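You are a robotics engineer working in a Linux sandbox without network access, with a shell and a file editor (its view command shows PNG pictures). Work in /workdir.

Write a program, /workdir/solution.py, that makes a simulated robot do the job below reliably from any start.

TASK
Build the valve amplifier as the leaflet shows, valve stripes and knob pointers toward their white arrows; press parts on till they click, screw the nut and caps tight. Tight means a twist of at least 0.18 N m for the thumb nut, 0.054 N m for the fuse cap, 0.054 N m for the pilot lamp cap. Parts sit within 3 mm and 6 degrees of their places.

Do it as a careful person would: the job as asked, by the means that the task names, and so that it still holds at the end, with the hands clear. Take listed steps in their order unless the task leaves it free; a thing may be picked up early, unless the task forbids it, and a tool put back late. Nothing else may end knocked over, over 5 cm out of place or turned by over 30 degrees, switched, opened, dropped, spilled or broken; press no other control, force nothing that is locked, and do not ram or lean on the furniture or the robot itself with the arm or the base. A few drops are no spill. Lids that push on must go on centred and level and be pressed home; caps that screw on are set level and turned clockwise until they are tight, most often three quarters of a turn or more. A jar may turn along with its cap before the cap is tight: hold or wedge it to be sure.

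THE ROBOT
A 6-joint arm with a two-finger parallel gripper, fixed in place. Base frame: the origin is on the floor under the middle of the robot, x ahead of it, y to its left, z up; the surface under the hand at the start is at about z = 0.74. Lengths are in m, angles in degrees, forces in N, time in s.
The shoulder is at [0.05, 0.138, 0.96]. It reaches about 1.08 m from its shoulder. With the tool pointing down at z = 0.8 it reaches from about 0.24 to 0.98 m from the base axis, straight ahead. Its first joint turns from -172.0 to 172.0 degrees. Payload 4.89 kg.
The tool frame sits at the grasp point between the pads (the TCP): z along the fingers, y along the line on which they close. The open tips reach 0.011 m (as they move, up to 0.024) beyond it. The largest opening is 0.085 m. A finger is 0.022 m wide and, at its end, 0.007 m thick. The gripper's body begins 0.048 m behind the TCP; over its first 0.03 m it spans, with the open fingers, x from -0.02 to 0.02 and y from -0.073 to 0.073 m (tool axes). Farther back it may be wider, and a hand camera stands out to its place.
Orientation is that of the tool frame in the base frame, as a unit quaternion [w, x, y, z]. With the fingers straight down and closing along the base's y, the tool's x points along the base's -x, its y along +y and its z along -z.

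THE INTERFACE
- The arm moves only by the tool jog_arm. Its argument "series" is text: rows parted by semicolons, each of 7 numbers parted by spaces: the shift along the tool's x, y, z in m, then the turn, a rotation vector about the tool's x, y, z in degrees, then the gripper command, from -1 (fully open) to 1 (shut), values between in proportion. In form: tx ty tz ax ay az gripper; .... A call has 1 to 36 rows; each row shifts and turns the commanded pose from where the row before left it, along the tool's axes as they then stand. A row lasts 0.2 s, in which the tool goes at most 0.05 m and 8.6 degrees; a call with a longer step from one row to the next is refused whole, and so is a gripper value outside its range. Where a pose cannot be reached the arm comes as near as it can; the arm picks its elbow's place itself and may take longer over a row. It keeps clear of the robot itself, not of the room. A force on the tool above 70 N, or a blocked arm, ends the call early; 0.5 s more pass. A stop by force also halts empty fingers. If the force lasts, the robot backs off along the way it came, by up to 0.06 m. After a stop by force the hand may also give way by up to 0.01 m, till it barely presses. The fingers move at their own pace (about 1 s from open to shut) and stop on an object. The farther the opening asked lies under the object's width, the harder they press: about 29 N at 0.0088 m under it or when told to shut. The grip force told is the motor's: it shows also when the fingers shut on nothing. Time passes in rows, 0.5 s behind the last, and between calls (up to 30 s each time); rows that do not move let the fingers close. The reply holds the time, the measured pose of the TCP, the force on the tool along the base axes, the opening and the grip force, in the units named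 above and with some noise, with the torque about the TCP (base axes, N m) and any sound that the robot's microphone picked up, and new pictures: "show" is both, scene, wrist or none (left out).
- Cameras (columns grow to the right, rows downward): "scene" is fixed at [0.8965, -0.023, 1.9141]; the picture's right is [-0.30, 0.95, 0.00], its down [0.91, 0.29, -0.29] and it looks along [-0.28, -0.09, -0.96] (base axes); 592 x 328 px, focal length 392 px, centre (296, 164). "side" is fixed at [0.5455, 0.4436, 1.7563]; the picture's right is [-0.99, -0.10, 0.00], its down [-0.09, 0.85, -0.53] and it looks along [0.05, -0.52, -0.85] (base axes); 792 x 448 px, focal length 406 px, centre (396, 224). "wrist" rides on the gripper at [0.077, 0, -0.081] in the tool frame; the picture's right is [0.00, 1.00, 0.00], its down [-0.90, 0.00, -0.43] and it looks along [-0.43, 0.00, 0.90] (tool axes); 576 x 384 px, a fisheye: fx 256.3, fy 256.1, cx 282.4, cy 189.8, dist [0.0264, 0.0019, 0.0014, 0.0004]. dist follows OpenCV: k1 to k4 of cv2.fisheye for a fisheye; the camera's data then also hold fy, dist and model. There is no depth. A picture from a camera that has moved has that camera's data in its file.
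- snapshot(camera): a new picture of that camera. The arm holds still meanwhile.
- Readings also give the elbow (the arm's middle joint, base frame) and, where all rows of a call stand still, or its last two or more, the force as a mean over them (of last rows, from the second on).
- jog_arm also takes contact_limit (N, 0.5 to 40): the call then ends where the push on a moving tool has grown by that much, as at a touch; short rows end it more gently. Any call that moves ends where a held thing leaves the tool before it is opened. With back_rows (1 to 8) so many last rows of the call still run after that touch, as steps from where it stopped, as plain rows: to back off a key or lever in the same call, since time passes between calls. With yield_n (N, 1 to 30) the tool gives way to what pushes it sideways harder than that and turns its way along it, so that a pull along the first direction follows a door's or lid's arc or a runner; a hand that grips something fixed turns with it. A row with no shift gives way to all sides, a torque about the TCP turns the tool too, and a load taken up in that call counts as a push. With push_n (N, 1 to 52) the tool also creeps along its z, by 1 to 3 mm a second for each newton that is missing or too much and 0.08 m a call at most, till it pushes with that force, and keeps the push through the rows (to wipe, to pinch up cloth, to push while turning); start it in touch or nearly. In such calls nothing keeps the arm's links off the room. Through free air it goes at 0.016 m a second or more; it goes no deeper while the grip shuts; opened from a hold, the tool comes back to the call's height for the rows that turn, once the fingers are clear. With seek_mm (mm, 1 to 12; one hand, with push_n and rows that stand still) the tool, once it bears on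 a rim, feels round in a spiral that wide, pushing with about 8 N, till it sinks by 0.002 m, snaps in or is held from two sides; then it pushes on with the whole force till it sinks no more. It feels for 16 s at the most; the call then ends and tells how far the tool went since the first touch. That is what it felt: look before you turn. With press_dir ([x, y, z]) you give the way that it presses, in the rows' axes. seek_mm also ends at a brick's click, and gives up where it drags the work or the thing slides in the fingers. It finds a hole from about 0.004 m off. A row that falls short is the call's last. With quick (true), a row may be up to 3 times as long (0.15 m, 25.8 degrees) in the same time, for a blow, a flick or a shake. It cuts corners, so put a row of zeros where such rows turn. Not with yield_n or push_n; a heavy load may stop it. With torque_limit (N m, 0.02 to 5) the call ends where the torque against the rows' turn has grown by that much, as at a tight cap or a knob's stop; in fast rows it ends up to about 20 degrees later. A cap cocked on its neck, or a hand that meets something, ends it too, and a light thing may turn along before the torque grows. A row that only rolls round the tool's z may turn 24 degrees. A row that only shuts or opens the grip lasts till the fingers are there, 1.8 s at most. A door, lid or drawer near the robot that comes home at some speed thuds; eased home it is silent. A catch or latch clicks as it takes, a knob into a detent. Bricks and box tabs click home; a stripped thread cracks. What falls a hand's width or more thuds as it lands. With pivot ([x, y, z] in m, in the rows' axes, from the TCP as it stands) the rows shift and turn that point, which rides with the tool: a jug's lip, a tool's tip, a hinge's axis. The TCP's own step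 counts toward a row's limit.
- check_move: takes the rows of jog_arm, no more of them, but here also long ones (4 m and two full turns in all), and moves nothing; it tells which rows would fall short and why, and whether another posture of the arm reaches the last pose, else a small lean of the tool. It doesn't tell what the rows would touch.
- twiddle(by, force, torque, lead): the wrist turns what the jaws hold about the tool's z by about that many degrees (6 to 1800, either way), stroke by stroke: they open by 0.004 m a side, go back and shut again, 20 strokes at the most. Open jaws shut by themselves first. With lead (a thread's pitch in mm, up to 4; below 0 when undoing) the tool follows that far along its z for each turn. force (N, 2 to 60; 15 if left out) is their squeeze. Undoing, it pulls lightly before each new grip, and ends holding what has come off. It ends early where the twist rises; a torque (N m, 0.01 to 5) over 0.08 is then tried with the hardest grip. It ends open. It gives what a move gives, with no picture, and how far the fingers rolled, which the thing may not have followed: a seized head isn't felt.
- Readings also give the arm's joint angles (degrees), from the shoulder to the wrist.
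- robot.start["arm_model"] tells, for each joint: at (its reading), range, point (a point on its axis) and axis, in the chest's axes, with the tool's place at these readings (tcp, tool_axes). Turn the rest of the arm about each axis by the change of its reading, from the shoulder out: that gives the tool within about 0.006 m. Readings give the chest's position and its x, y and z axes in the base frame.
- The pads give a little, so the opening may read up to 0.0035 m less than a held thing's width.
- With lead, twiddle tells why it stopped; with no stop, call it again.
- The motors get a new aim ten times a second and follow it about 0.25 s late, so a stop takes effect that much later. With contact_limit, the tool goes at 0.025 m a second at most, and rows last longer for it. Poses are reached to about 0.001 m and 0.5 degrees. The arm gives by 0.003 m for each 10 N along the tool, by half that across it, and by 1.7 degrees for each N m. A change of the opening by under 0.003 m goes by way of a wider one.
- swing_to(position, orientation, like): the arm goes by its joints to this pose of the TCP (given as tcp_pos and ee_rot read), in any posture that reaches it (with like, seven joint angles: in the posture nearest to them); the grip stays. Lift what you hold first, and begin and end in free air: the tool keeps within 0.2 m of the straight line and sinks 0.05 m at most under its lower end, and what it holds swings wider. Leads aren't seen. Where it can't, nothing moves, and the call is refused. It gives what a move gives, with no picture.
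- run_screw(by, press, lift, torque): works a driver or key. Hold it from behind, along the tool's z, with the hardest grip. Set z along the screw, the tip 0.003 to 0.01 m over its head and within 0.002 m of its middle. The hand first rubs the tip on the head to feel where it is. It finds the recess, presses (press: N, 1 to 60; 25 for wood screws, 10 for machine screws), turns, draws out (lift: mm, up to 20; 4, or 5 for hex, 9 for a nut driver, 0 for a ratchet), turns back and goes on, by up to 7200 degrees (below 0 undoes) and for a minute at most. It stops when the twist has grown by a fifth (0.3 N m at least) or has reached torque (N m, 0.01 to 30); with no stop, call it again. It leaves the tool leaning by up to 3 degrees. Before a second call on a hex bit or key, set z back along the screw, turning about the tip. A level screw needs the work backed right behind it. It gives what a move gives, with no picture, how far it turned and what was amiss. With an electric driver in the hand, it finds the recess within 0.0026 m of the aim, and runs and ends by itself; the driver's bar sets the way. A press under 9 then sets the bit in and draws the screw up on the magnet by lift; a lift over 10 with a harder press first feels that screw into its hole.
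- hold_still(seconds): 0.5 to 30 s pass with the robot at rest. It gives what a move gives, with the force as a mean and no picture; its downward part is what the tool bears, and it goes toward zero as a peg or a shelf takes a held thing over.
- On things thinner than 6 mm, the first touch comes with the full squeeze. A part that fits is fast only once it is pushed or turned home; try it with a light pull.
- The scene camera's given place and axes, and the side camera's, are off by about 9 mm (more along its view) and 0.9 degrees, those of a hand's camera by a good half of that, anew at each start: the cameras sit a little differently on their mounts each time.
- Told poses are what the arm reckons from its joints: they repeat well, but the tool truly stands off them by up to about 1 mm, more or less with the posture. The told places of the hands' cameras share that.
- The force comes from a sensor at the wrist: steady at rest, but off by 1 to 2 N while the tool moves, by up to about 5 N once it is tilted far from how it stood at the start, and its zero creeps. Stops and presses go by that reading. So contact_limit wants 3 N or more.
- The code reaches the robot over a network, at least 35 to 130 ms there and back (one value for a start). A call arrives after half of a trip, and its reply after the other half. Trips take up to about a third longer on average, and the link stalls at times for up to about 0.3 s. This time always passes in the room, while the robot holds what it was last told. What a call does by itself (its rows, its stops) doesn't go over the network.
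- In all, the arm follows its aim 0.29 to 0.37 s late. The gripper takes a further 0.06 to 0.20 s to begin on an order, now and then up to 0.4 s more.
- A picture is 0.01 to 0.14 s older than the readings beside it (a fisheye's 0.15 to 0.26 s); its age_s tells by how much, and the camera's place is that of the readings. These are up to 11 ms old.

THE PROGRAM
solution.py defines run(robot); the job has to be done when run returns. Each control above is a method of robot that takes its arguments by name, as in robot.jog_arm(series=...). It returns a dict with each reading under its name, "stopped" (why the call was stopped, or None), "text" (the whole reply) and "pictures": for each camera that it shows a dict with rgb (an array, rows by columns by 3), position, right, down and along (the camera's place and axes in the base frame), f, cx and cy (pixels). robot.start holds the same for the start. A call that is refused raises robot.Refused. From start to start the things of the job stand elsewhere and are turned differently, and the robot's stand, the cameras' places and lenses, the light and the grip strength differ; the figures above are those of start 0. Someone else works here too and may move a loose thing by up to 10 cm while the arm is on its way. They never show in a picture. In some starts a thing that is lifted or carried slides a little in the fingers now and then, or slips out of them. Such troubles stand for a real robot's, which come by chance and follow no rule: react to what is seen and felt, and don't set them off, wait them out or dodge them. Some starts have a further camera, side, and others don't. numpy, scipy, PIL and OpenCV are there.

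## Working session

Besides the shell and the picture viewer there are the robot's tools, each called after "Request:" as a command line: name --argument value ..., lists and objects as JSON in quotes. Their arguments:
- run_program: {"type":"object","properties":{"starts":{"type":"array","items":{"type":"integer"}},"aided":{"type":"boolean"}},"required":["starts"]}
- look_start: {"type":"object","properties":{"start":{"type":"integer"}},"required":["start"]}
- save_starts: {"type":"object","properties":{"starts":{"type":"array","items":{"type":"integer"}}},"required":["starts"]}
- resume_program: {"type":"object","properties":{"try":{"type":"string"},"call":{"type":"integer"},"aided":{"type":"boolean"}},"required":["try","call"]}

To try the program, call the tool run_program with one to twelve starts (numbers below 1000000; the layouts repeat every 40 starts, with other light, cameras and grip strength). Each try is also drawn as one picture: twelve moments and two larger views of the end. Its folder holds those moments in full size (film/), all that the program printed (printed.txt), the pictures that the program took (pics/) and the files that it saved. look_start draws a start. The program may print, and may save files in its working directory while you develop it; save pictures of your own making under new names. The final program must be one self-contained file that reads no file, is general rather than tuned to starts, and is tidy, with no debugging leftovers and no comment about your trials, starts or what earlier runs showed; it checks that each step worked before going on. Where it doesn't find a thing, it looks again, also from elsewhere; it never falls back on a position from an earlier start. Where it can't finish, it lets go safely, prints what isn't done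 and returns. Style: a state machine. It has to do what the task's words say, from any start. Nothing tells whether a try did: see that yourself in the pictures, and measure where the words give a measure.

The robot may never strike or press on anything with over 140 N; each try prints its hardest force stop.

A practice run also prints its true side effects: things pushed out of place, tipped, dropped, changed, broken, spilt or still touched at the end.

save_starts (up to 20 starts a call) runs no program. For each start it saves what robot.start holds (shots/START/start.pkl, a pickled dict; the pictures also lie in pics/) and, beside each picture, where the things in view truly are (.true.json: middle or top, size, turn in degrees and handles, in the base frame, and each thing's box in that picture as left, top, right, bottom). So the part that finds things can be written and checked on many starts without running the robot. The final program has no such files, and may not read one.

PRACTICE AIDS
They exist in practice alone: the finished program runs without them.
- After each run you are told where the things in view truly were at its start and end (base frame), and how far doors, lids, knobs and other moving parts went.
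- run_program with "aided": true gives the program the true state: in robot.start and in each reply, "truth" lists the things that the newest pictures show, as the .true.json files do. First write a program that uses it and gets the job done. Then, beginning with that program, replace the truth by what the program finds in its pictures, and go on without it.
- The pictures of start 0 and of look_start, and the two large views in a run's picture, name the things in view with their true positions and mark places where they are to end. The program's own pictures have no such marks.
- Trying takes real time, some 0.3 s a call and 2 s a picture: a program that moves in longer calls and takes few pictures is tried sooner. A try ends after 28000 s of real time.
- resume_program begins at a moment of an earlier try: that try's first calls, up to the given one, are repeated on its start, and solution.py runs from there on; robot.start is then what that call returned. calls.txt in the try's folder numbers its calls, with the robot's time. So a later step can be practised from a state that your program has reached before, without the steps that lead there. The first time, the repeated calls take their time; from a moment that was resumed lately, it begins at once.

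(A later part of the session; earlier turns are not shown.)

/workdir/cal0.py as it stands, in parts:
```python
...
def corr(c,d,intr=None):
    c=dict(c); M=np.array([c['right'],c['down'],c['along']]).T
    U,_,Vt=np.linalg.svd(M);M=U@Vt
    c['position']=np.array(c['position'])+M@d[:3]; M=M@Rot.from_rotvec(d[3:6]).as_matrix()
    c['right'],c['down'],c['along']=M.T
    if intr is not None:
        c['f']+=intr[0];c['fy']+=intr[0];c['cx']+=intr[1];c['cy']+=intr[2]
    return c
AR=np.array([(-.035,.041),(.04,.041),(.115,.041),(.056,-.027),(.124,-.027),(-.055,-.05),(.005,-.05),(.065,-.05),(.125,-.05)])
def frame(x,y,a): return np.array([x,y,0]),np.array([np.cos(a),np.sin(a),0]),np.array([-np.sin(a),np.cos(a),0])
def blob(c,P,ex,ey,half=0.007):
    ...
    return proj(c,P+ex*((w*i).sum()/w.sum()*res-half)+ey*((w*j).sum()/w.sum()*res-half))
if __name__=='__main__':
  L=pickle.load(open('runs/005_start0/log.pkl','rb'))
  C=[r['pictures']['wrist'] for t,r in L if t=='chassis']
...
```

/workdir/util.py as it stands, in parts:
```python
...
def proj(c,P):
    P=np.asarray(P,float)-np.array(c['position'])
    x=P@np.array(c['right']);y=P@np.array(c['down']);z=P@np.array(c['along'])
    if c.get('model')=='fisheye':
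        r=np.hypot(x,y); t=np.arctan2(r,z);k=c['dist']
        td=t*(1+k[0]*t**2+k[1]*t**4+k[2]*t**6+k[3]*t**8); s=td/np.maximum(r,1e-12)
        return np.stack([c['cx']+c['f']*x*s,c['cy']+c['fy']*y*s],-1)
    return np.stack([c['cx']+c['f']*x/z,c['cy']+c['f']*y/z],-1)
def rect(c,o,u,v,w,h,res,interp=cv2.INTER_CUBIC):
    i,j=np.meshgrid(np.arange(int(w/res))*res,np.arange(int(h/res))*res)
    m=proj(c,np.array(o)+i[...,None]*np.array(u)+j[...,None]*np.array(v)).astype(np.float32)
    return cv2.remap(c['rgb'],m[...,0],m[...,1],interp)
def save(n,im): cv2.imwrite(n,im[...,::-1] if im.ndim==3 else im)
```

```bash
cd /workdir; cut -c1-600 runs/007_start0/printed.txt
```

```text
go [ 0.66  -0.184  0.95 ] err [-0.2  0.1  0.2] [0. 0. 0.] None [-29.4, 21.6, 0.0, 93.0, 114.6, 90.0, -29.4]
0 0.4 [0.1 0.3 0.1] [0.0, 0.0, 1.0, 0.0] [-29.3, 21.6, 0.0, 93.0, 114.6, 90.0, -29.4]
0 0.8 [0.1 0.3 0.1] [0.0, 0.0, 1.0, 0.0] [-29.3, 21.6, 0.0, 93.0, 114.6, 90.0, -29.4]
0 1.2 [-0.8 -0.1  0.1] [0.0, 0.0, 1.0, 0.0] [-29.4, 21.5, 0.0, 93.1, 114.6, 90.0, -29.5]
0 1.6 [-0.8 -0.1  0.1] [0.0, 0.0, 1.0, 0.0] [-29.4, 21.5, 0.0, 93.1, 114.6, 90.0, -29.5]
0 2.0 [-0.8  0.   0.1] [0.0, 0.0, 1.0, 0.0] [-29.4, 21.5, 0.0, 93.1, 114.6, 90.0, -29.5]
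0 2.4 [-1.9 -0.4  0.2] [0.0, 0.0, 1.0, 0.0] [-29.5, 21.4, 0.0, 93.3, 114.7, 90.0, -29.5]
0 2.8 [-2.   0.5  0.3] [0.0, 0.0, 1.0, 0.0] [-29.4, 21.3, 0.0, 93.4, 114.7, 90.0, -29.5]
0 2.4 [-2.   0.5  0.2] [0.0, 0.0, 1.0, 0.0] [-29.4, 21.3, 0.0, 93.4, 114.7, 90.0, -29.5]
0 2.0 [-2.   0.5  0.2] [0.0, 0.0, 1.0, 0.0] [-29.4, 21.3, 0.0, 93.4, 114.7, 90.0, -29.5]
0 1.6 [-0.9  0.   0.2] [0.0, 0.0, 1.0, 0.0] [-29.4, 21.5, 0.0, 93.1, 114.6, 90.0, -29.5]
0 1.2 [-0.9  0.   0.2] [0.0, 0.0, 1.0, 0.0] [-29.4, 21.5, 0.0, 93.1, 114.6, 90.0, -29.5]
0 0.8 [0.1 0.2 0.1] [0.0, 0.0, 1.0, 0.0] [-29.3, 21.6, 0.0, 93.0, 114.6, 90.0, -29.4]
0 0.4 [0.1 0.2 0.1] [0.0, 0.0, 1.0, 0.0] [-29.3, 21.6, 0.0, 93.0, 114.6, 90.0, -29.4]
0 0.0 [0.1 0.2 0.1] [0.0, 0.0, 1.0, 0.0] [-29.3, 21.6, 0.0, 93.0, 114.6, 90.0, -29.4]
0 -0.4 [1.2 0.5 0.2] [0.0, 0.0, 1.0, 0.0] [-29.3, 21.7, 0.0, 92.8, 114.5, 90.0, -29.3]
0 -0.8 [1.2 0.5 0.2] [0.0, 0.0, 1.0, 0.0] [-29.3, 21.7, 0.0, 92.8, 114.5, 90.0, -29.3]
0 -1.2 [1.2 0.5 0.2] [0.0, 0.0, 1.0, 0.0] [-29.3, 21.7, 0.0, 92.8, 114.5, 90.0, -29.3]
0 -0.8 [1.2 0.5 0.2] [0.0, 0.0, 1.0, 0.0] [-29.3, 21.7, 0.0, 92.8, 114.5, 90.0, -29.3]
0 -0.4 [1.2 0.5 0.2] [0.0, 0.0, 1.0, 0.0] [-29.3, 21.7, 0.0, 92.8, 114.5, 90.0, -29.3]
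0 0.0 [1.2 0.5 0.2] [0.0, 0.0, 1.0, 0.0] [-29.3, 21.7, 0.0, 92.8, 114.5, 90.0, -29.3]
0 0.4 [0.1 0.1 0. ] [0.0, 0.0, 1.0, 0.0] [-29.4, 21.6, 0.0, 93.0, 114.6, 90.0, -29.4]
0 0.8 [0.1 0.1 0. ] [0.0, 0.0, 1.0, 0.0] [-29.4, 21.6, 0.0, 93.0, 114.6, 90.0, -29.4]
1 0.4 [0. 0. 0.] [0.0, 0.0, 1.0, 0.0] [-29.4, 21.6, 0.0, 93.0, 114.6, 90.0, -29.4]
1 0.8 [-0.2  0.9  0.1] [0.0, 0.0, 1.0, 0.0] [-29.3, 21.5, 0.0, 93.1, 114.6, 90.0, -29.3]
1 1.2 [-0.2  0.8  0.1] [0.0, 0.0, 1.0, 0.0] [-29.3, 21.5, 0.0, 93.1, 114.6, 90.0, -29.3]
1 1.6 [-0.5  2.  -0.1] [0.0, 0.0, 1.0, 0.0] [-29.2, 21.4, 0.0, 93.2, 114.7, 90.0, -29.3]
1 2.0 [-0.5  2.  -0.1] [0.0, 0.0, 1.0, 0.0] [-29.2, 21.4, 0.0, 93.2, 114.6, 90.0, -29.3]
1 2.4 [-0.5  2.  -0.1] [0.0, 0.0, 1.0, 0.0] [-29.2, 21.4, 0.0, 93.2, 114.6, 90.0, -29.3]
1 2.8 [-1.   2.9 -0.1] [0.0, 0.0, 1.0, 0.0] [-29.2, 21.4, 0.0, 93.3, 114.7, 90.0, -29.2]
1 2.4 [-1.   2.8 -0.2] [0.0, 0.0, 1.0, 0.0] [-29.2, 21.4, 0.0, 93.3, 114.7, 90.0, -29.2]
1 2.0 [-0.5  1.8  0. ] [0.0, 0.0, 1.0, 0.0] [-29.2, 21.4, 0.0, 93.2, 114.6, 90.0, -29.3]
1 1.6 [-0.5  1.9  0. ] [0.0, 0.0, 1.0, 0.0] [-29.2, 21.4, 0.0, 93.2, 114.7, 90.0, -29.3]
1 1.2 [-0.4  1.2 -0.1] [0.0, 0.0, 1.0, 0.0] [-29.3, 21.5, 0.0, 93.1, 114.6, 90.0, -29.3]
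1 0.8 [-0.3  1.2 -0.1] [0.0, 0.0, 1.0, 0.0] [-29.3, 21.5, 0.0, 93.1, 114.6, 90.0, -29.3]
1 0.4 [-0.3  1.2 -0.1] [0.0, 0.0, 1.0, 0.0] [-29.3, 21.5, 0.0, 93.1, 114.6, 90.0, -29.3]
1 0.0 [0.1 0.  0.2] [0.0, 0.0, 1.0, 0.0] [-29.4, 21.6, 0.0, 93.0, 114.6, 90.0, -29.4]
1 -0.4 [0.1 0.  0.2] [0.0, 0.0, 1.0, 0.0] [-29.4, 21.6, 0.0, 93.0, 114.6, 90.0, -29.4]
1 -0.8 [0.1 0.  0.2] [0.0, 0.0, 1.0, 0.0] [-29.4, 21.6, 0.0, 93.0, 114.6, 90.0, -29.4]
1 -1.2 [-0.6 -1.1  0. ] [0.0, 0.0, 1.0, 0.0] [-29.5, 21.5, 0.0, 93.0, 114.6, 90.0, -29.5]
1 -0.8 [-0.6 -1.1  0. ] [0.0, 0.0, 1.0, 0.0] [-29.5, 21.5, 0.0, 93.0, 114.6, 90.0, -29.5]
1 -0.4 [-0.1  0.   0. ] [0.0, 0.0, 1.0, 0.0] [-29.3, 21.6, 0.0, 93.0, 114.6, 90.0, -29.4]
1 0.0 [-0.1  0.  -0.1] [0.0, 0.0, 1.0, 0.0] [-29.4, 21.6, 0.0, 93.0, 114.6, 90.0, -29.4]
1 0.4 [-0.2 -0.1 -0.1] [0.0, 0.0, 1.0, 0.0] [-29.4, 21.6, 0.0, 93.0, 114.6, 90.0, -29.4]
1 0.8 [-0.5  1.  -0.2] [0.0, 0.0, 1.0, 0.0] [-29.3, 21.5, 0.0, 93.1, 114.6, 90.0, -29.3]
2 0.4 [0. 0. 0.] [0.0, 0.0, 1.0, 0.0] [-29.3, 21.5, 0.0, 93.1, 114.6, 90.0, -29.3]
2 0.8 [0. 0. 0.] [0.0, 0.0, 1.0, 0.0] [-29.3, 21.5, 0.0, 93.1, 114.6, 90.0, -29.3]
2 1.2 [ 0.1 -0.2 -0.9] [0.0, 0.0, 1.0, 0.0] [-29.3, 21.6, 0.0, 93.2, 114.8, 90.0, -29.3]
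2 1.6 [ 0.1 -0.2 -0.9] [0.0, 0.0, 1.0, 0.0] [-29.3, 21.6, 0.0, 93.2, 114.8, 90.0, -29.3]
2 2.0 [ 0.1 -0.2 -0.9] [0.0, 0.0, 1.0, 0.0] [-29.3, 21.6, 0.0, 93.2, 114.8, 90.0, -29.3]
2 2.4 [ 0.2 -0.1 -1.9] [0.0, 0.0, 1.0, 0.0] [-29.3, 21.6, 0.0, 93.3, 114.9, 90.0, -29.3]
2 2.8 [ 0.2 -0.1 -1.9] [0.0, 0.0, 1.0, 0.0] [-29.3, 21.6, 0.0, 93.3, 114.9, 90.0, -29.3]
2 2.4 [ 0.2 -0.1 -1.9] [0.0, 0.0, 1.0, 0.0] [-29.3, 21.6, 0.0, 93.3, 114.9, 90.0, -29.3]
2 2.0 [ 0.2 -0.1 -1.9] [0.0, 0.0, 1.0, 0.0] [-29.3, 21.6, 0.0, 93.3, 114.9, 90.0, -29.3]
2 1.6 [ 0.1 -0.1 -0.9] [0.0, 0.0, 1.0, 0.0] [-29.3, 21.6, 0.0, 93.2, 114.8, 90.0, -29.3]
2 1.2 [ 0.1 -0.1 -0.9] [0.0, 0.0, 1.0, 0.0] [-29.3, 21.6, 0.0, 93.2, 114.8, 90.0, -29.3]
2 0.8 [0. 0. 0.] [0.0, 0.0, 1.0, 0.0] [-29.3, 21.5, 0.0, 93.1, 114.7, 90.0, -29.3]
2 0.4 [0. 0. 0.] [0.0, 0.0, 1.0, 0.0] [-29.3, 21.5, 0.0, 93.1, 114.6, 90.0, -29.3]
2 0.0 [0. 0. 0.] [0.0, 0.0, 1.0, 0.0] [-29.3, 21.5, 0.0, 93.1, 114.6, 90.0, -29.3]
2 -0.4 [0.2 0.  1.1] [0.0, 0.0, 1.0, 0.0] [-29.3, 21.5, 0.0, 93.0, 114.5, 90.0, -29.3]
2 -0.8 [0.2 0.  1. ] [0.0, 0.0, 1.0, 0.0] [-29.3, 21.5, 0.0, 93.0, 114.5, 90.0, -29.3]
2 -1.2 [0.1 0.  2.1] [0.0, 0.0, 1.0, 0.0] [-29.3, 21.4, 0.0, 93.0, 114.4, 90.0, -29.3]
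2 -0.8 [0.3 0.1 1.1] [0.0, 0.0, 1.0, 0.0] [-29.3, 21.5, 0.0, 93.0, 114.5, 90.0, -29.3]
2 -0.4 [0.3 0.1 1.2] [0.0, 0.0, 1.0, 0.0] [-29.3, 21.5, 0.0, 93.0, 114.5, 90.0, -29.3]
2 0.0 [0.3 0.1 1.2] [0.0, 0.0, 1.0, 0.0] [-29.3, 21.5, 0.0, 93.0, 114.5, 90.0, -29.3]
2 0.4 [0.2 0.2 0. ] [0.0, 0.0, 1.0, 0.0] [-29.3, 21.5, 0.0, 93.1, 114.6, 90.0, -29.3]
2 0.8 [0.2 0.2 0.1] [0.0, 0.0, 1.0, 0.0] [-29.3, 21.5, 0.0, 93.1, 114.6, 90.0, -29.3]
repeat
1 [0.6596, -0.183, 0.9493] [0.0, -0.001, 1.0, 0.0]
-1 [0.6592, -0.183, 0.9498] [0.0, 0.0, 1.0, 0.0]
1 [0.6593, -0.1828, 0.9499] [0.0, 0.0, 1.0, 0.0]
1 [0.6593, -0.1828, 0.9494] [0.0, 0.0, 1.0, 0.0]
-1 [0.6599, -0.1829, 0.9495] [0.0, 0.0, 1.0, 0.0]
-1 [0.6594, -0.1828, 0.9496] [0.0, 0.0, 1.0, 0.0]
1 [0.6594, -0.1828, 0.9495] [0.0, 0.0, 1.0, 0.0]
-1 [0.6594, -0.1828, 0.9495] [0.0, 0.0, 1.0, 0.0]
1 [0.6594, -0.1828, 0.9495] [0.0, 0.0, 1.0, 0.0]
1 [0.6593, -0.1827, 0.9497] [0.0, 0.0, 1.0, 0.0]
-1 [0.6593, -0.1828, 0.9497] [0.0, 0.0, 1.0, 0.0]
-1 [0.6593, -0.1828, 0.9496] [0.0, 0.0, 1.0, 0.0]
[0.6594, -0.1829, 0.9438] [0.0, 0.0, 1.0, 0.0]
[0.6593, -0.1829, 0.9377] [0.0, 0.0, 1.0, 0.0]
[0.6591, -0.1826, 0.9315] [0.0, 0.0, 1.0, 0.0]
[0.6594, -0.1829, 0.9258] [0.0, 0.0, 1.0, 0.0]
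[0.6592, -0.1829, 0.9194] [0.0, 0.0, 1.0, 0.0]
[0.6596, -0.1833, 0.9138] [0.0, 0.0, 1.0, 0.0]
{'stopped': None, 'text': 'would fall short: row 2 (row 2: joint 3 at its end (1 is at the shoulder); short by 0.211 m and 0.0 degrees; no clear posture reaches the last pose from here)', 'would fall short': 'row 2 (row 2: joint 3 at its end (1 is at the shoulder); short by 0.211 m and 0.0 degrees; no clear posture reaches the last pose from here)', 'pictures': {}}
```

```bash
cd /workdir; cat > cal1.py <<'E'
from cal0 import *
L=pickle.load(open('runs/006_start0/log.pkl','rb'))
o,ex,ey=frame(0.706,-0.184,np.radians(-90.6))
for tags in (('spin',),('spin','pilot','fuse','bolt','cup','shaft','sock')):
  C=[r['pictures']['wrist'] for t,r in L if t in tags]
  P=o+AR[:,:1]*ex+AR[:,1:]*ey+[0,0,0.796]; d=np.load('d0.npy')
  for it in range(2):
    obs=[(k,j,blob(corr(c,d),P[j],ex,ey,0.008 if it==0 else 0.006)) for k,c in enumerate(C) for j in range(9)]
    obs=[o_ for o_ in obs if o_[2] is not None]
    for useI,useZ in ((1,1),(0,1),(1,0),(0,0)):
      def f(x):
        cs=[corr(c,x[:6],x[6:9]*useI) for c in C];Q=np.c_[x[10:].reshape(9,2),np.full(9,0.796+x[9]*useZ)]
        return np.concatenate([proj(cs[k],Q[j])-uv for k,j,uv in obs]+[x[6:10]*1e-3])
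      s=least_squares(f,np.r_[d,0,0,0,0,P[:,:2].ravel()],loss='soft_l1',f_scale=0.3,x_scale='jac')
      if it: print(len(obs),np.median(abs(s.fun)).round(3),s.fun.std().round(3),np.round(s.x[:3]*1e3,2),np.round(np.degrees(s.x[3:6]),3),np.round(s.x[6:9],2),np.round(s.x[9]*1e3,2))
    d=s.x[:6];P[:,:2]=s.x[10:].reshape(9,2)
  print(np.round(np.c_[(P-o)@ex,(P-o)@ey,P[:,2]]*1e3,2))
  r=s.fun[:-4].reshape(-1,2)
  for k in range(len(C)): print(k,np.round(r[[o_[0]==k for o_ in obs]].mean(0),2),np.round(r[[o_[0]==k for o_ in obs]].std(0),2))
np.save('d0.npy',d)
T=[]
for t,r in L:
    if t in ('pilot','fuse','bolt','cup','shaft','sock'):
        im=r['pictures']['wrist']['rgb'][135:245,227:337]
        if t=='fuse': im=(255*(im/255.)**0.5).astype(np.uint8)
        T.append(cv2.resize(im,None,fx=2.7,fy=2.7,interpolation=cv2.INTER_CUBIC))
save('v/a.png',np.hstack([np.vstack(T[k*4:k*4+4]) for k in range(6)]))
E
python3 cal1.py
```

```text
72 0.059 0.098 [ 3.45 -3.96 -6.19] [ 0.071 -1.868  3.615] [ 2.54 -0.64  1.59] -12.7
72 0.056 0.104 [ 2.35 -4.72 -0.89] [ 0.437 -1.402  2.885] [ 0. -0.  0.] -14.05
72 0.055 0.1 [ 4.82  0.26 -2.86] [ 0.06  -2.38   4.676] [ 2.6  -0.67  1.63] -0.0
72 0.053 0.106 [ 3.83 -0.06  2.55] [ 0.434 -1.938  4.019] [ 0. -0.  0.] 0.0
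[[-3.0910e+01  4.2180e+01  7.9600e+02]
 [ 4.1120e+01  3.6470e+01  7.9600e+02]
 [ 1.1309e+02  3.0770e+01  7.9600e+02]
 [ 5.1330e+01 -2.9960e+01  7.9600e+02]
 [ 1.1659e+02 -3.5180e+01  7.9600e+02]
 [-5.6880e+01 -4.1880e+01  7.9600e+02]
 [ 6.9000e-01 -4.6390e+01  7.9600e+02]
 [ 5.8300e+01 -5.1020e+01  7.9600e+02]
 [ 1.1592e+02 -5.5520e+01  7.9600e+02]]
0 [-0.05  0.  ] [0.05 0.07]
1 [ 0.01 -0.04] [0.03 0.03]
2 [0.03 0.08] [0.04 0.07]
3 [0.03 0.03] [0.08 0.04]
4 [-0.14 -0.01] [0.07 0.08]
5 [ 0.24 -0.08] [0.08 0.13]
6 [-0.03  0.07] [0.08 0.07]
7 [-0.04 -0.07] [0.04 0.06]
249 0.108 0.245 [-2.38  1.12 -6.93] [ 0.415 -0.214  0.05 ] [ 0.34 -0.98  0.26] 0.92
249 0.127 0.247 [-2.34  1.1  -6.65] [0.471 0.001 0.061] [ 0. -0.  0.] 0.94
249 0.155 0.313 [-2.31  0.7  -6.47] [ 0.461 -0.286  0.048] [ 0.67 -1.2   0.06] 0.0
249 0.174 0.318 [-2.3   0.72 -5.87] [ 0.487 -0.014  0.049] [-0. -0.  0.] 0.0
[[-35.38  41.31 796.  ]
 [ 39.67  41.1  796.  ]
 [114.69  40.94 796.  ]
 [ 55.56 -26.94 796.  ]
 [123.61 -27.12 796.  ]
 [-55.53 -47.88 796.  ]
 [  4.45 -47.99 796.  ]
 [ 64.45 -48.17 796.  ]
 [124.54 -48.23 796.  ]]
0 [-0.    0.11] [0.05 0.09]
1 [0.08 0.05] [0.04 0.04]
2 [0.18 0.19] [0.05 0.06]
3 [0.09 0.09] [0.06 0.04]
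4 [-0.11  0.1 ] [0.07 0.07]
5 [0.27 0.06] [0.07 0.14]
6 [-0.07  0.2 ] [0.06 0.05]
7 [-0.03 -0.03] [0.05 0.06]
8 [ 0.11 -0.1 ] [0.1  0.04]
9 [0.38 0.41] [0.04 0.15]
10 [-0.18 -0.15] [0.12 0.05]
11 [ 0.03 -0.2 ] [0.1  0.05]
12 [0.21 0.26] [0.   0.06]
13 [0.43 0.21] [0.06 0.14]
14 [-0.38 -0.4 ] [0.1  0.17]
15 [-0.02 -0.03] [0.09 0.04]
16 [0.03 0.18] [0.09 0.01]
17 [0.36 0.35] [0.08 0.1 ]
18 [-0.39 -0.51] [0.08 0.2 ]
19 [ 0.09 -0.04] [0.1  0.04]
20 [-0.03 -0.22] [0.08 0.04]
21 [0.32 0.31] [0.1  0.11]
22 [-0.45 -0.47] [0.14 0.17]
23 [-0.34 -0.04] [0.73 0.11]
24 [-0.2  -0.18] [0.06 0.06]
25 [0.27 0.45] [0.14 0.17]
26 [-0.57  0.07] [0.65 0.65]
27 [-0.11 -0.17] [0.12 0.04]
28 [ 0.05 -0.03] [0.12 0.09]
29 [0.21 0.76] [0.11 0.1 ]
30 [-0.24 -0.35] [0.16 0.13]
31 [-0.14 -0.19] [0.09 0.04]
```

View /workdir/v/a.png

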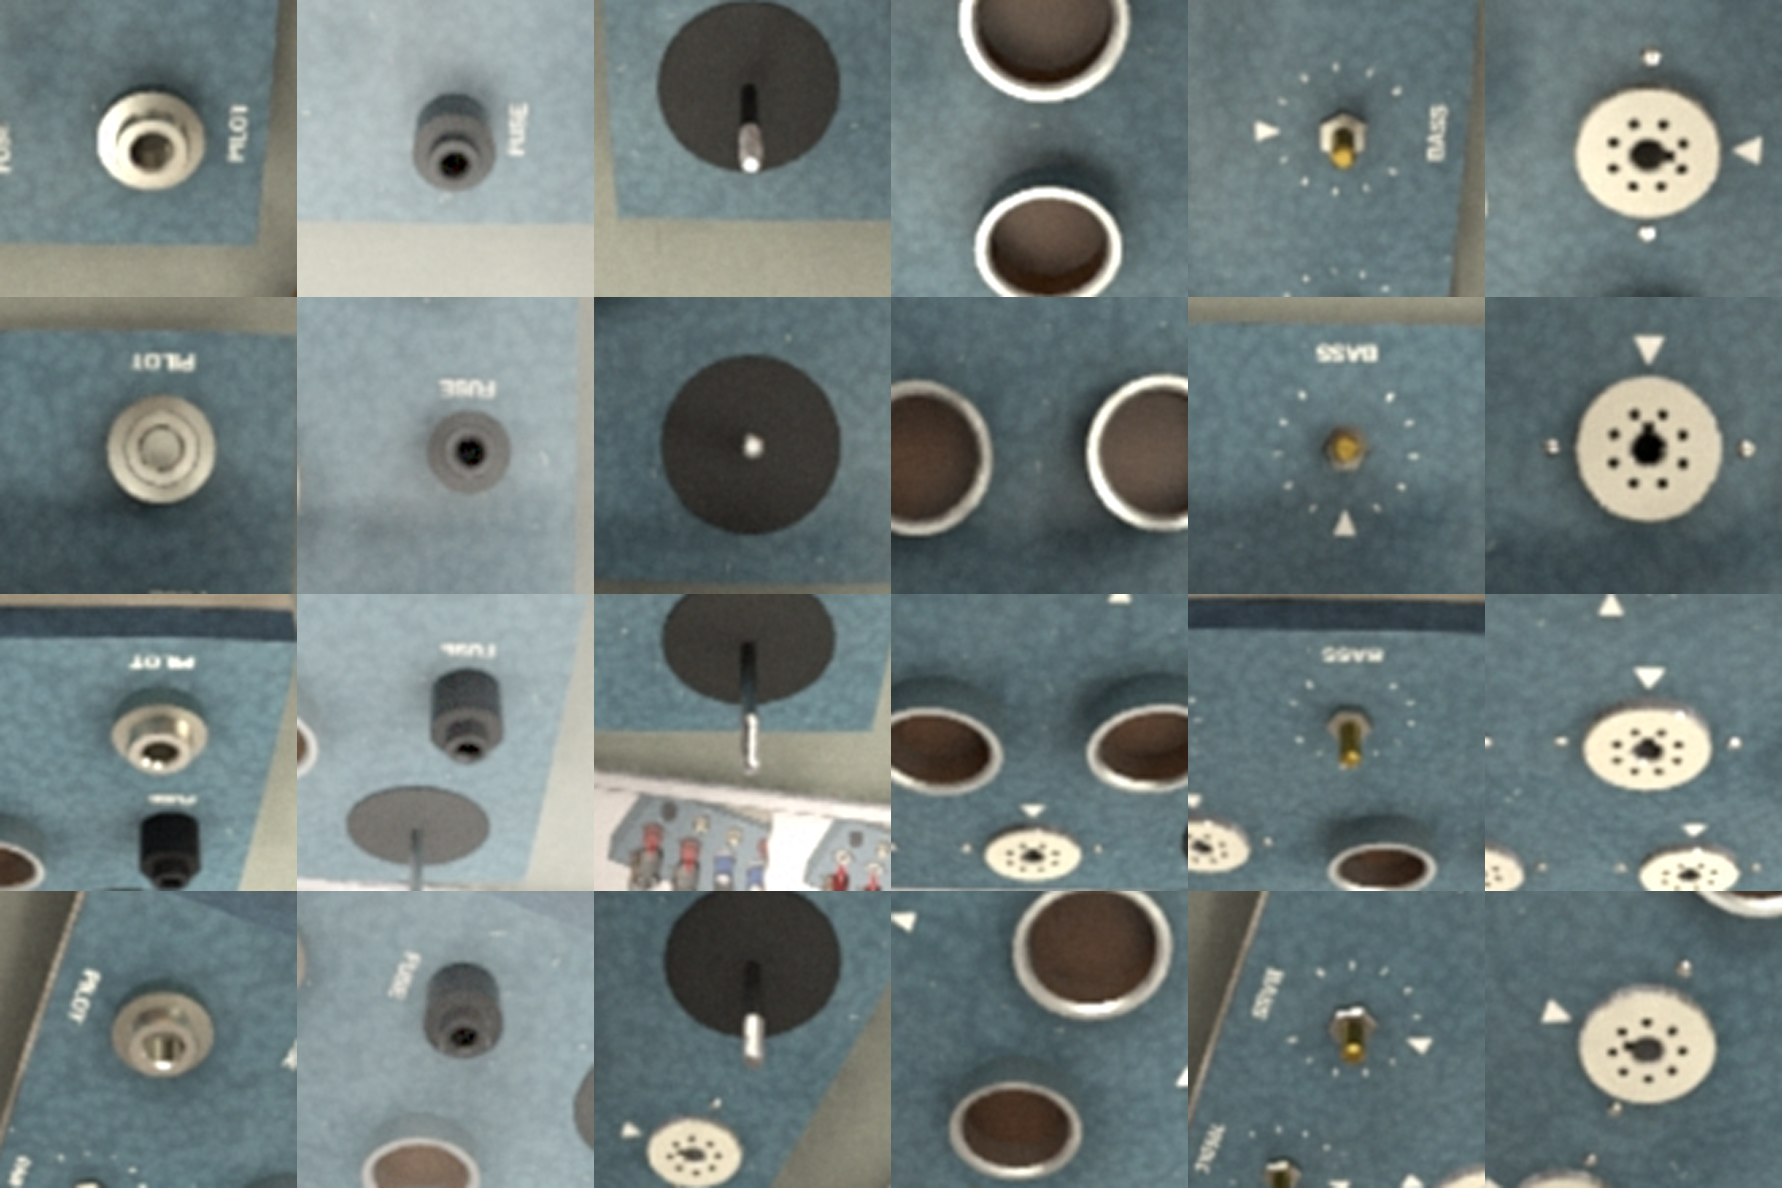

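```bash
cd /workdir; cat > geo.py <<'E'
from cal0 import *
from scipy.ndimage import map_coordinates, gaussian_filter1d
ARW=np.array([(-.035,.0411),(.04,.0411),(.115,.0411),(.056,-.027),(.124,-.027),(-.055,-.048),(.005,-.048),(.065,-.048),(.125,-.048)])
def samp(c,P,gamma=1):
    uv=proj(c,P); im=(c['rgb'].astype(np.float32)/255)**gamma
    return np.stack([map_coordinates(im[...,k],[uv[...,1],uv[...,0]],order=1,cval=np.nan) for k in range(3)],-1)
def edges(c,x,y,z,r,w,pol=0,n=48,gamma=1,thr=0.03):
    a=np.arange(n)*2*np.pi/n; dl=np.linspace(-w,w,41)
    U=np.c_[np.cos(a),np.sin(a),0*a]
    P=np.array([x,y,z])+U[:,None]*(r+dl)[None,:,None]
    S=samp(c,P,gamma); G=gaussian_filter1d(S,0.0003/(dl[1]-dl[0]),axis=1,order=1,mode='nearest')/(dl[1]-dl[0])*1e-3
    g=np.linalg.norm(G,axis=-1) if pol==0 else G.sum(-1)*pol/1.7
    g=np.nan_to_num(g); k=g.argmax(1); ok=(k>3)&(k<37)&(g.max(1)>thr)
    return proj(c,np.array([x,y,z])+U*(r+dl[k])[:,None])[ok]
def unproj(c,uv):
    x=(uv[:,0]-c['cx'])/c['f'];y=(uv[:,1]-c['cy'])/c['fy'];td=np.hypot(x,y);t=td.copy();k=c['dist']
    for _ in range(8): t=td/(1+k[0]*t**2+k[1]*t**4+k[2]*t**6+k[3]*t**8)
    s=np.sin(t)/np.maximum(td,1e-9)
    return np.c_[x*s,y*s,np.cos(t)]@np.array([c['right'],c['down'],c['along']])
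def fitcirc(C,x0,w,pol=0,gamma=1,thr=0.03,maxd=0.24,fixz=False):
    x=np.array(x0,float)
    C=[c for c in C if np.linalg.norm(c['position']-x[:3])<maxd and 20<proj(c,x[:3])[1]<250 and 30<proj(c,x[:3])[0]<540]
    for it in range(4):
        E=[(c['position'],unproj(c,edges(c,*x,w if it<2 else w*0.7,pol,gamma=gamma,thr=thr))) for c in C]
        def f(x):
            out=[]
            for o,D in E:
                P=o+D*((x[2]-o[2])/D[:,2:]); out.append((np.hypot(P[:,0]-x[0],P[:,1]-x[1])-x[3])*1e3)
            return np.concatenate(out+[[(x[2]-x0[2])*1e6*fixz]])
        s=least_squares(f,x,loss='cauchy',f_scale=0.15,x_scale=1e-3);x=s.x
    return x,np.median(abs(s.fun)),len(C)
if __name__=='__main__':
  L=pickle.load(open('runs/006_start0/log.pkl','rb'))
  d=np.load('d0.npy'); o,ex,ey=frame(0.706,-0.184,np.radians(-90.74))
  C=[]
  for t,r in L:
    if t not in ('spin','pilot','fuse','bolt','cup','shaft','sock'): continue
    c=corr(r['pictures']['wrist'],d); M=np.array([ex,ey,[0,0,1]])
    c['position']=M@(c['position']-o-[0,0,0.796])
    for k in('right','down','along'): c[k]=M@c[k]
    P=np.c_[ARW,np.zeros(9)]
    obs=[(j,blob(c,P[j],np.array([1.,0,0]),np.array([0,1.,0]),0.006)) for j in range(9)]; obs=[o_ for o_ in obs if o_[1] is not None]
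    if len(obs)<6: continue
    s=least_squares(lambda x:np.concatenate([proj(corr(c,x),P[j])-uv for j,uv in obs]+[x[3:]*50]),np.zeros(6),loss='soft_l1',f_scale=0.1,x_scale=1e-3)
    C.append(corr(c,s.x))
  print(len(C)); pickle.dump(C,open('chassis_views.pkl','wb'))
  for n,x0,w,pol,ga in [('s1',(-.035,.066,.004,.0175),.003,-1,1),('s2',(.04,.066,.004,.0175),.003,-1,1),('s3',(.115,.066,.004,.0175),.003,-1,1),('s4',(.056,-.002,.004,.0175),.003,-1,1),('s5',(.124,-.002,.004,.0175),.003,-1,1),
     ('cup1',(-.066,-.004,.012,.0195),.002,-1,1),('cup1i',(-.066,-.004,.012,.016),.002,1,1),('cup2',(-.007,-.004,.012,.0195),.002,-1,1),('cup2i',(-.007,-.004,.012,.016),.002,1,1),
     ('pad',(-.116,.057,.0,.027),.003,1,1),('pilot',(-.125,-.07,.008,.013),.002,-1,1),('pilotneck',(-.125,-.07,.014,.005),.002,1,1),('fusehole',(-.125,-.016,.028,.0035),.002,1,0.5),('fusebody',(-.125,-.016,.02,.01),.002,1,0.5),('bolt',(-.116,.057,.049,.0025),.002,-1,1),
     ('shaft2',(.005,-.068,.016,.003),.0015,-1,1),('hole',(.056,-.002,.004,.004),.002,1,1)]:
    x,res,k=fitcirc(C,x0,w,pol,ga,thr=0.02); print(n,np.round(x*1e3,2),round(res,2),k)
  T=[]
  for z in (0,0.012):
    I=np.array([rect(c,[-0.17,0.11,z],[1,0,0],[0,-1,0],0.34,0.22,0.0002) for c in C[:8]])
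    T.append(np.median(I,0).astype(np.uint8))
  save('v/a.png',T[0])
E
python3 geo.py
```

```text
29
s1 [-35.17  66.01   3.54  17.02] 0.11 11
s2 [39.83 66.01  3.49 17.  ] 0.11 8
s3 [114.78  65.99   3.55  16.98] 0.11 4
s4 [55.86 -2.01  3.62 16.93] 0.11 13
s5 [123.7   -2.03   3.51  17.07] 0.11 7
cup1 [-68.01  -3.95  11.72  18.69] 0.14 18
cup1i [-68.24  -3.92  10.24  15.48] 0.3 18
cup2 [-8.02 -1.95 11.69 18.69] 0.14 22
cup2i [-8.27 -1.91 10.21 15.5 ] 0.28 22
pad [-114.95   58.08    0.25   27.02] 0.11 8
pilot [-124.96  -69.88    6.79   13.06] 0.14 15
pilotneck [-125.2   -69.85   11.89    4.94] 0.35 16
fusehole [-125.21  -14.59   26.9     4.75] 0.55 17
fusebody [-123.8   -16.76   21.69    9.5 ] 0.6 16
bolt [-114.94   57.89   49.98    1.46] 0.21 8
shaft2 [  4.57 -67.68  13.26   1.91] 0.36 23
hole [55.92 -2.03  3.2   3.99] 0.14 13
```

View /workdir/v/a.png

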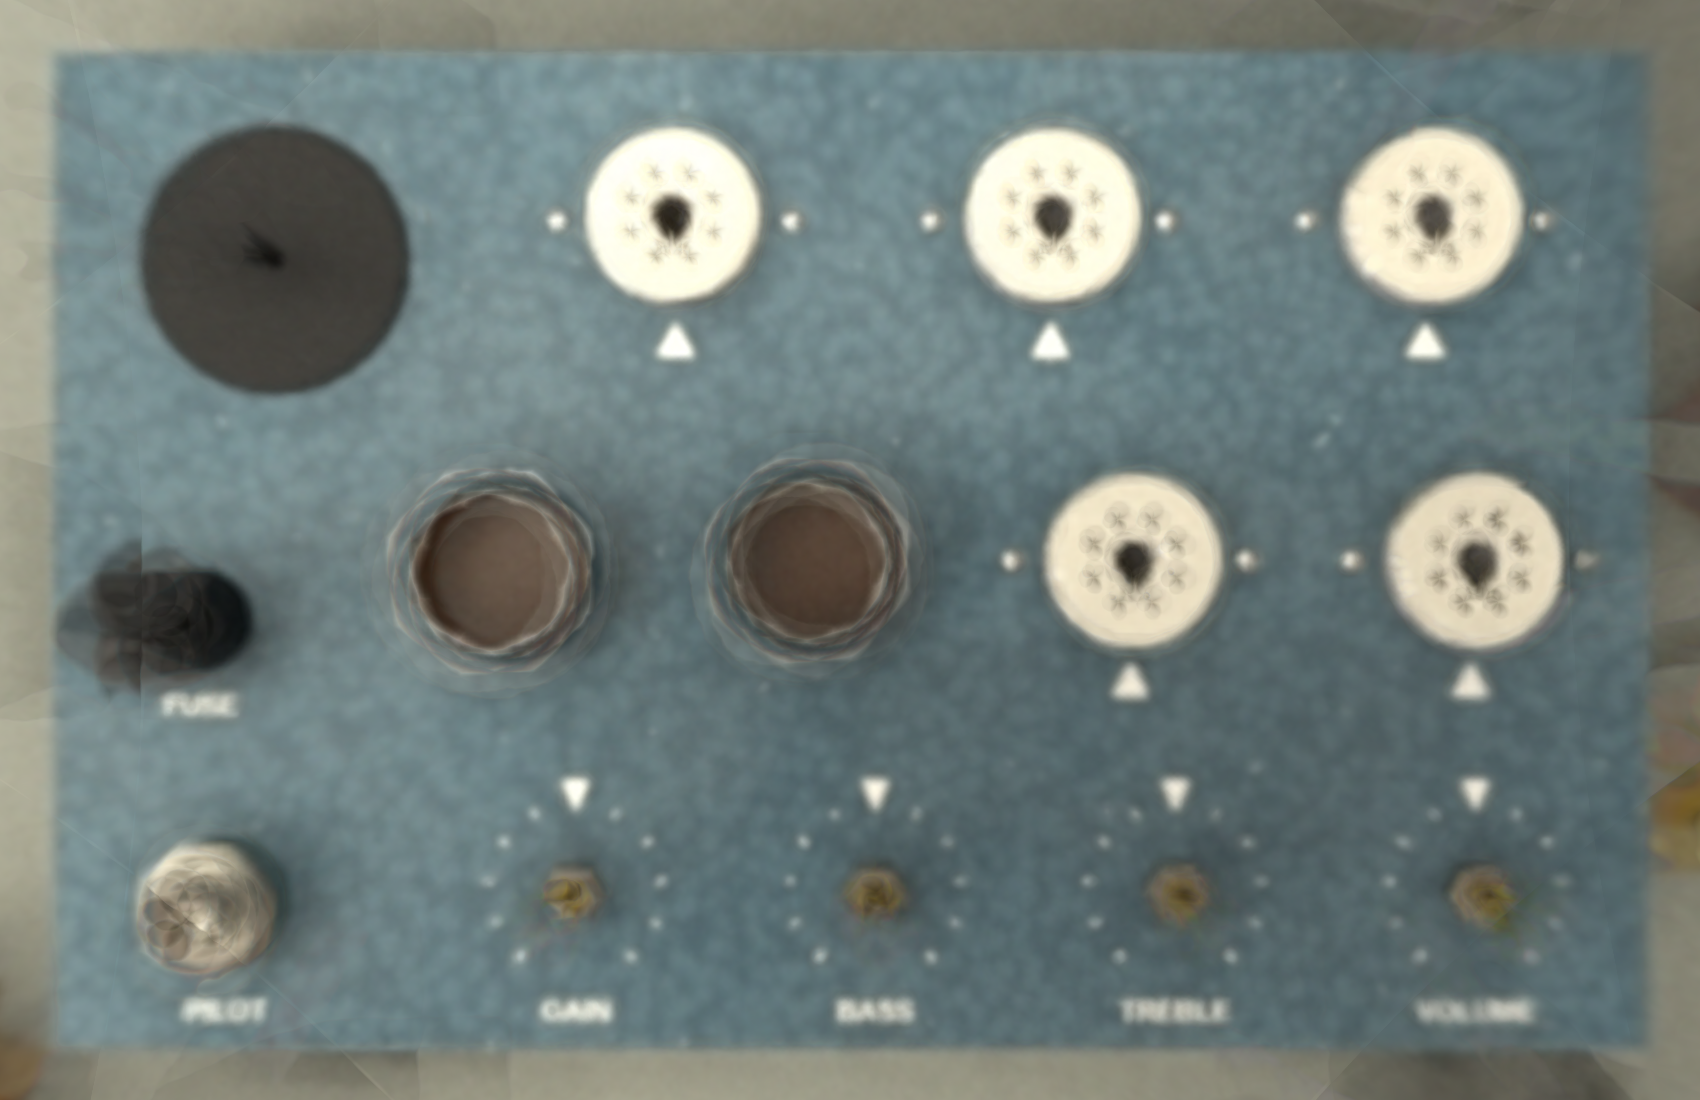

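```bash
cd /workdir; cat > geo2.py <<'E'
from geo import *
C=pickle.load(open('chassis_views.pkl','rb'))
for n,x0,w,pol,ga in [('fusehole',(-.125,-.014,.028,.0035),.0015,1,0.5),('fusehole',(-.125,-.014,.025,.0035),.0015,1,0.5),('fusebody',(-.125,-.014,.02,.0095),.0012,1,0.5),('pilothole',(-.125,-.07,.015,.0048),.0012,1,1),('pilotneck',(-.125,-.07,.015,.0075),.0012,-1,1)]:
    x,res,k=fitcirc(C,x0,w,pol,ga,thr=0.01); print(n,np.round(x*1e3,2),round(res,2),k)
L5=pickle.load(open('runs/005_start0/log.pkl','rb'));L6=pickle.load(open('runs/006_start0/log.pkl','rb'))
d=np.load('d0.npy'); d[2]-=0.0005
V=lambda L,tags:[corr(r['pictures']['wrist'],d) for t,r in L if t in tags]
allv=V(L5,('lampcap','nut','fusecap','red','cream','black','cap','trafo'))
for n,tag,x0,w,pol in [('nut','nut',(.649,-.399,.753,.012),.003,-1),('nuthole','nut',(.649,-.399,.753,.0025),.0015,1),('red','red',(.551,-.537,.76,.0105),.002,0),('cream','cream',(.443,-.564,.76,.0105),.002,-1),('cap','cap',(.758,-.608,.79,.012),.002,-1),('trafo','trafo',(.738,-.429,.77,.029),.002,0),('trafohole','trafo',(.738,-.429,.77,.0035),.002,1)]:
    x,res,k=fitcirc(V(L5,(tag,)),x0,w,pol); print(n,np.round(x*1e3,2),round(res,2),k)
rv=V(L5,('rack',))+V(L6,('fusepart','bulb','washer','small'))
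for n,x0,w,pol in [('washer',(.543,.208,.774,.021),.002,0),('whole',(.543,.208,.774,.003),.0015,1)]:
    x,res,k=fitcirc(rv,x0,w,pol,maxd=0.3); print(n,np.round(x*1e3,2),round(res,2),k)
def side(c,p,z0,h,w=0.025,res=0.000125):
    v=np.array(p+(z0,))-c['position']; v[2]=0; v/=np.linalg.norm(v); u=np.array([v[1],-v[0],0])
    im=rect(c,np.array(p+(z0+h,))-u*w,u,[0,0,-1],2*w,h,res).copy()
    im=(255*(im/255.)**0.7).astype(np.uint8)
    for k in range(0,int(h*1000)+1,5):
        y=int((h-k/1000)/res); cv2.line(im,(0,y),(20,y),(255,255,0),1); cv2.putText(im,str(k),(22,y+4),0,0.4,(255,255,0),1)
    for k in range(-20,21,5):
        x=int((w+k/1000)/res); cv2.line(im,(x,0),(x,15),(255,255,0),1)
    cv2.line(im,(int(w/res),0),(int(w/res),9999),(0,255,255),1)
    return im
def best(C,p,z):
    def sc(c):
        v=np.array(p+(z,))-c['position']; uv=proj(c,np.array(p+(z,)))
        return (np.hypot(v[0],v[1])/np.linalg.norm(v)**2)*(40<uv[1]<230)*(100<uv[0]<470)
    return max(C,key=sc)
if __name__=='__main__':
  T=[side(best(C,p,0.01),p,-0.01,0.06) for p in [(-.125,-.014),(-.125,-.07),(.005,-.068),(-.115,.058)]]
  def loc(tag,z,uv):
    return tuple(onz(V(L5,(tag,))[1],*uv,z)[:2])
  lc=loc('lampcap',0.765,(222+(452-288)/2.4,130+118/2.4)); fc=loc('fusecap',0.76,(222+(424-288)/2.4,130+(443-288)/2.4)); print(lc,fc)
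  T2=[side(V(L5,(t,))[2],p,0.73,0.06) for t,p in [('lampcap',lc),('fusecap',fc),('nut',(.649,-.399)),('red',(.551,-.537))]]
  save('v/a.png',np.vstack([np.hstack(T),np.hstack(T2)]))
  o,ex,ey=frame(0.564,0.166,np.radians(-110))
  T=[rect(c,o-ex*0.13+ey*0.08+[0,0,0.762],ex,-ey,0.26,0.16,0.0003) for c in [rv[i] for i in (1,3,9,13,14,15)]]
  save('v/b.png',np.vstack([np.hstack(T[k*2:k*2+2]) for k in range(3)]))
E
python3 geo2.py
python3 -c "
import json,numpy as np
np.set_printoptions(linewidth=200,suppress=True)
for i in range(40):
    d=json.load(open(f'shots/{i}/pics/000_scene.true.json'))['things']
    w=[t for t in d if 'washer' in t['name']][0]; a=np.radians(w['yaw']);M=np.array([[np.cos(a),np.sin(a)],[-np.sin(a),np.cos(a)]])
    print(i,[(t['name'][:3],*np.round(M@(np.array(t['centre'][:2])-w['centre'][:2])*1e3).astype(int).tolist(),int(t['yaw']-w['yaw'])) for t in d if t['name'].endswith('valve') or t['name']=='fuse'])
"
```

```text
fusehole [-125.63  -13.91   26.41    4.13] 0.42 17
fusehole [-125.64  -13.48   26.28    4.19] 0.45 16
fusebody [-124.74  -14.33   20.8     7.99] 0.3 16
pilothole [-125.2   -69.73   12.29    5.01] 0.21 15
pilotneck [-124.94  -69.99   12.95    8.45] 0.21 15
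nut [ 650.04 -398.27  752.26   11.69] 0.22 3
nuthole [ 649.44 -398.15  754.23    2.29] 0.09 3
red [ 551.86 -535.68  758.03   10.92] 0.34 3
cream [ 442.56 -563.33  760.23   10.31] 0.32 3
cap [ 759.05 -606.94  790.49   11.7 ] 0.21 3
trafo [ 737.73 -427.71  768.6    27.97] 0.33 3
trafohole [ 737.78 -427.55  770.43    3.4 ] 0.33 3
washer [542.55 208.07 773.89  21.36] 0.34 24
whole [542.49 208.01 774.81   2.44] 0.33 24
(np.float64(0.5226404455500572), np.float64(-0.2715723839920573)) (np.float64(0.6580921912212166), np.float64(-0.49604709319420265))
0 [('rec', -64, 0, 20), ('pow', 1, 68, -15), ('pow', -64, 68, 30), ('sma', 128, 68, -25), ('sma', 129, 0, 10)]
1 [('rec', -64, 0, 20), ('pow', 0, 68, -15), ('pow', -64, 68, 30), ('sma', 127, 68, -25), ('sma', 128, 0, 10)]
2 [('fus', 64, 1, 0), ('rec', -64, -1, 20), ('pow', 0, 68, -15), ('pow', -64, 67, 30), ('sma', 128, 69, -25), ('sma', 128, 1, 10)]
3 [('fus', 65, 1, 0), ('rec', -63, 0, 20), ('pow', 0, 68, -15), ('pow', -64, 68, 30), ('sma', 128, 69, -25), ('sma', 129, 1, 10)]
4 [('fus', 64, 0, 0), ('rec', -64, 0, 20), ('pow', 0, 68, -15), ('pow', -65, 68, 30), ('sma', 128, 69, -25), ('sma', 128, 1, 10)]
5 [('fus', 64, -1, 0), ('rec', -64, 0, 20), ('pow', 1, 67, -15), ('pow', -63, 68, 30), ('sma', 129, 68, -25), ('sma', 128, -1, 10)]
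6 [('fus', 64, 0, 0), ('rec', -65, 0, 20), ('pow', 0, 68, -15), ('pow', -64, 68, 30), ('sma', 127, 67, -25), ('sma', 128, -1, 10)]
7 [('fus', 64, 0, 0), ('rec', -64, 0, 20), ('pow', 0, 68, -15), ('pow', -64, 68, 30), ('sma', 128, 68, -25), ('sma', 128, 0, 10)]
8 [('rec', -64, 1, 20), ('pow', 0, 68, -15), ('pow', -64, 69, 30), ('sma', 127, 68, -25), ('sma', 128, 1, 10)]
9 [('fus', 64, 0, 0), ('rec', -63, 1, 20), ('pow', 0, 68, -15), ('pow', -63, 68, 30), ('sma', 129, 68, -25), ('sma', 129, -1, 10)]
10 [('fus', 64, 0, 0), ('rec', -63, 0, 20), ('pow', 0, 68, -15), ('pow', -64, 68, 30), ('sma', 128, 69, -25), ('sma', 128, 1, 10)]
11 [('fus', 64, 0, 0), ('rec', -64, 0, 20), ('pow', 1, 68, -15), ('pow', -64, 69, 30), ('sma', 129, 68, -25), ('sma', 128, -1, 10)]
12 [('fus', 64, 0, 0), ('rec', -64, 0, 20), ('pow', -1, 68, -15), ('pow', -64, 68, 30), ('sma', 128, 68, -25), ('sma', 128, 0, 10)]
13 [('fus', 64, 0, 0), ('rec', -63, -1, 20), ('pow', 0, 67, -15), ('pow', -64, 68, 30), ('sma', 129, 68, -25), ('sma', 128, 0, 10)]
14 [('fus', 64, -1, 0), ('rec', -64, 0, 20), ('pow', 0, 67, -15), ('pow', -64, 68, 30), ('sma', 129, 67, -25), ('sma', 127, -2, 10)]
15 [('rec', -63, 1, 20), ('pow', 1, 68, -15), ('pow', -64, 68, 30), ('sma', 129, 68, -25), ('sma', 128, 0, 10)]
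16 [('fus', 64, 0, 0), ('rec', -64, 0, 20), ('pow', 1, 69, -15), ('pow', -64, 69, 30), ('sma', 128, 69, -25), ('sma', 129, 0, 10)]
17 [('fus', 64, 0, 0), ('rec', -65, 0, 20), ('pow', 0, 68, -15), ('pow', -64, 68, 30), ('sma', 128, 67, -25), ('sma', 127, 0, 10)]
18 [('fus', 64, 0, 0), ('rec', -64, 0, 20), ('pow', 0, 68, -15), ('pow', -64, 68, 30), ('sma', 128, 68, -25), ('sma', 128, 0, 10)]
19 [('fus', 64, 0, 0), ('rec', -64, 0, 20), ('pow', 0, 68, -15), ('pow', -64, 68, 30), ('sma', 128, 68, -25), ('sma', 128, 0, 10)]
20 [('fus', 64, 0, 0), ('rec', -64, -1, 20), ('pow', 0, 68, -15), ('pow', -64, 67, 30), ('sma', 128, 69, -25), ('sma', 128, 1, 10)]
21 [('fus', 64, -1, 0), ('rec', -64, 0, 20), ('pow', 0, 68, -15), ('pow', -64, 68, 30), ('sma', 128, 67, -25), ('sma', 128, -1, 10)]
22 [('fus', 64, 1, 0), ('rec', -65, 1, 20), ('pow', -1, 69, -15), ('pow', -64, 68, 30), ('sma', 128, 68, -25), ('sma', 127, 0, 10)]
23 [('fus', 65, 0, 0), ('rec', -64, 0, 20), ('pow', 1, 68, -15), ('pow', -64, 68, 30), ('sma', 128, 68, -25), ('sma', 128, 0, 10)]
24 [('fus', 64, -1, 0), ('rec', -64, 1, 20), ('pow', 0, 68, -15), ('pow', -63, 69, 30), ('sma', 129, 67, -25), ('sma', 128, -1, 10)]
25 [('fus', 64, 1, 0), ('rec', -64, 0, 20), ('pow', 0, 68, -15), ('pow', -64, 68, 30), ('sma', 128, 69, -25), ('sma', 128, 1, 10)]
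26 [('rec', -64, 0, 20), ('pow', 1, 68, -15), ('pow', -63, 68, 30), ('sma', 129, 67, -25), ('sma', 128, 0, 10)]
27 [('fus', 64, 0, 0), ('rec', -64, 0, 20), ('pow', 0, 68, -15), ('pow', -64, 68, 30), ('sma', 127, 69, -25), ('sma', 127, 1, 10)]
28 [('fus', 64, 0, 0), ('rec', -64, 1, 20), ('pow', 1, 68, -15), ('pow', -63, 69, 30), ('sma', 129, 67, -25), ('sma', 128, -1, 10)]
29 [('fus', 64, 0, 0), ('rec', -64, 0, 20), ('pow', 0, 68, -15), ('pow', -64, 68, 30), ('sma', 128, 68, -25), ('sma', 128, 0, 10)]
30 [('fus', 64, 0, 0), ('rec', -64, 1, 20), ('pow', 1, 68, -15), ('pow', -63, 69, 30), ('sma', 129, 67, -25), ('sma', 128, -1, 10)]
31 [('fus', 64, 0, 0), ('rec', -64, -1, 20), ('pow', -1, 67, -15), ('pow', -64, 67, 30), ('sma', 127, 68, -25), ('sma', 128, 0, 10)]
32 [('fus', 64, 0, 0), ('rec', -64, 1, 20), ('pow', 0, 68, -15), ('pow', -63, 69, 30), ('sma', 129, 67, -25), ('sma', 128, -1, 10)]
33 [('rec', -64, 0, 20), ('pow', 0, 68, -15), ('pow', -64, 68, 30), ('sma', 128, 67, -25), ('sma', 128, -1, 10)]
34 [('rec', -64, 0, 20), ('pow', 0, 67, -15), ('pow', -64, 68, 30), ('sma', 128, 68, -25), ('sma', 128, 0, 10)]
35 [('fus', 64, 0, 0), ('rec', -64, 0, 20), ('pow', -1, 67, -15), ('pow', -64, 68, 30), ('sma', 127, 68, -25), ('sma', 127, 0, 10)]
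36 [('fus', 64, 0, 0), ('rec', -63, 0, 20), ('pow', 1, 68, -15), ('pow', -63, 69, 30), ('sma', 129, 67, -25), ('sma', 129, -1, 10)]
37 [('fus', 64, 0, 0), ('rec', -65, 0, 20), ('pow', 0, 68, -15), ('pow', -63, 68, 30), ('sma', 129, 67, -25), ('sma', 127, -1, 10)]
38 [('fus', 64, 0, 0), ('rec', -64, 1, 20), ('pow', 0, 68, -15), ('pow', -64, 68, 30), ('sma', 128, 68, -25), ('sma', 128, 0, 10)]
39 [('fus', 64, -1, 0), ('rec', -64, 0, 20), ('pow', -1, 67, -15), ('pow', -65, 67, 30), ('sma', 128, 68, -25), ('sma', 128, 0, 10)]
```

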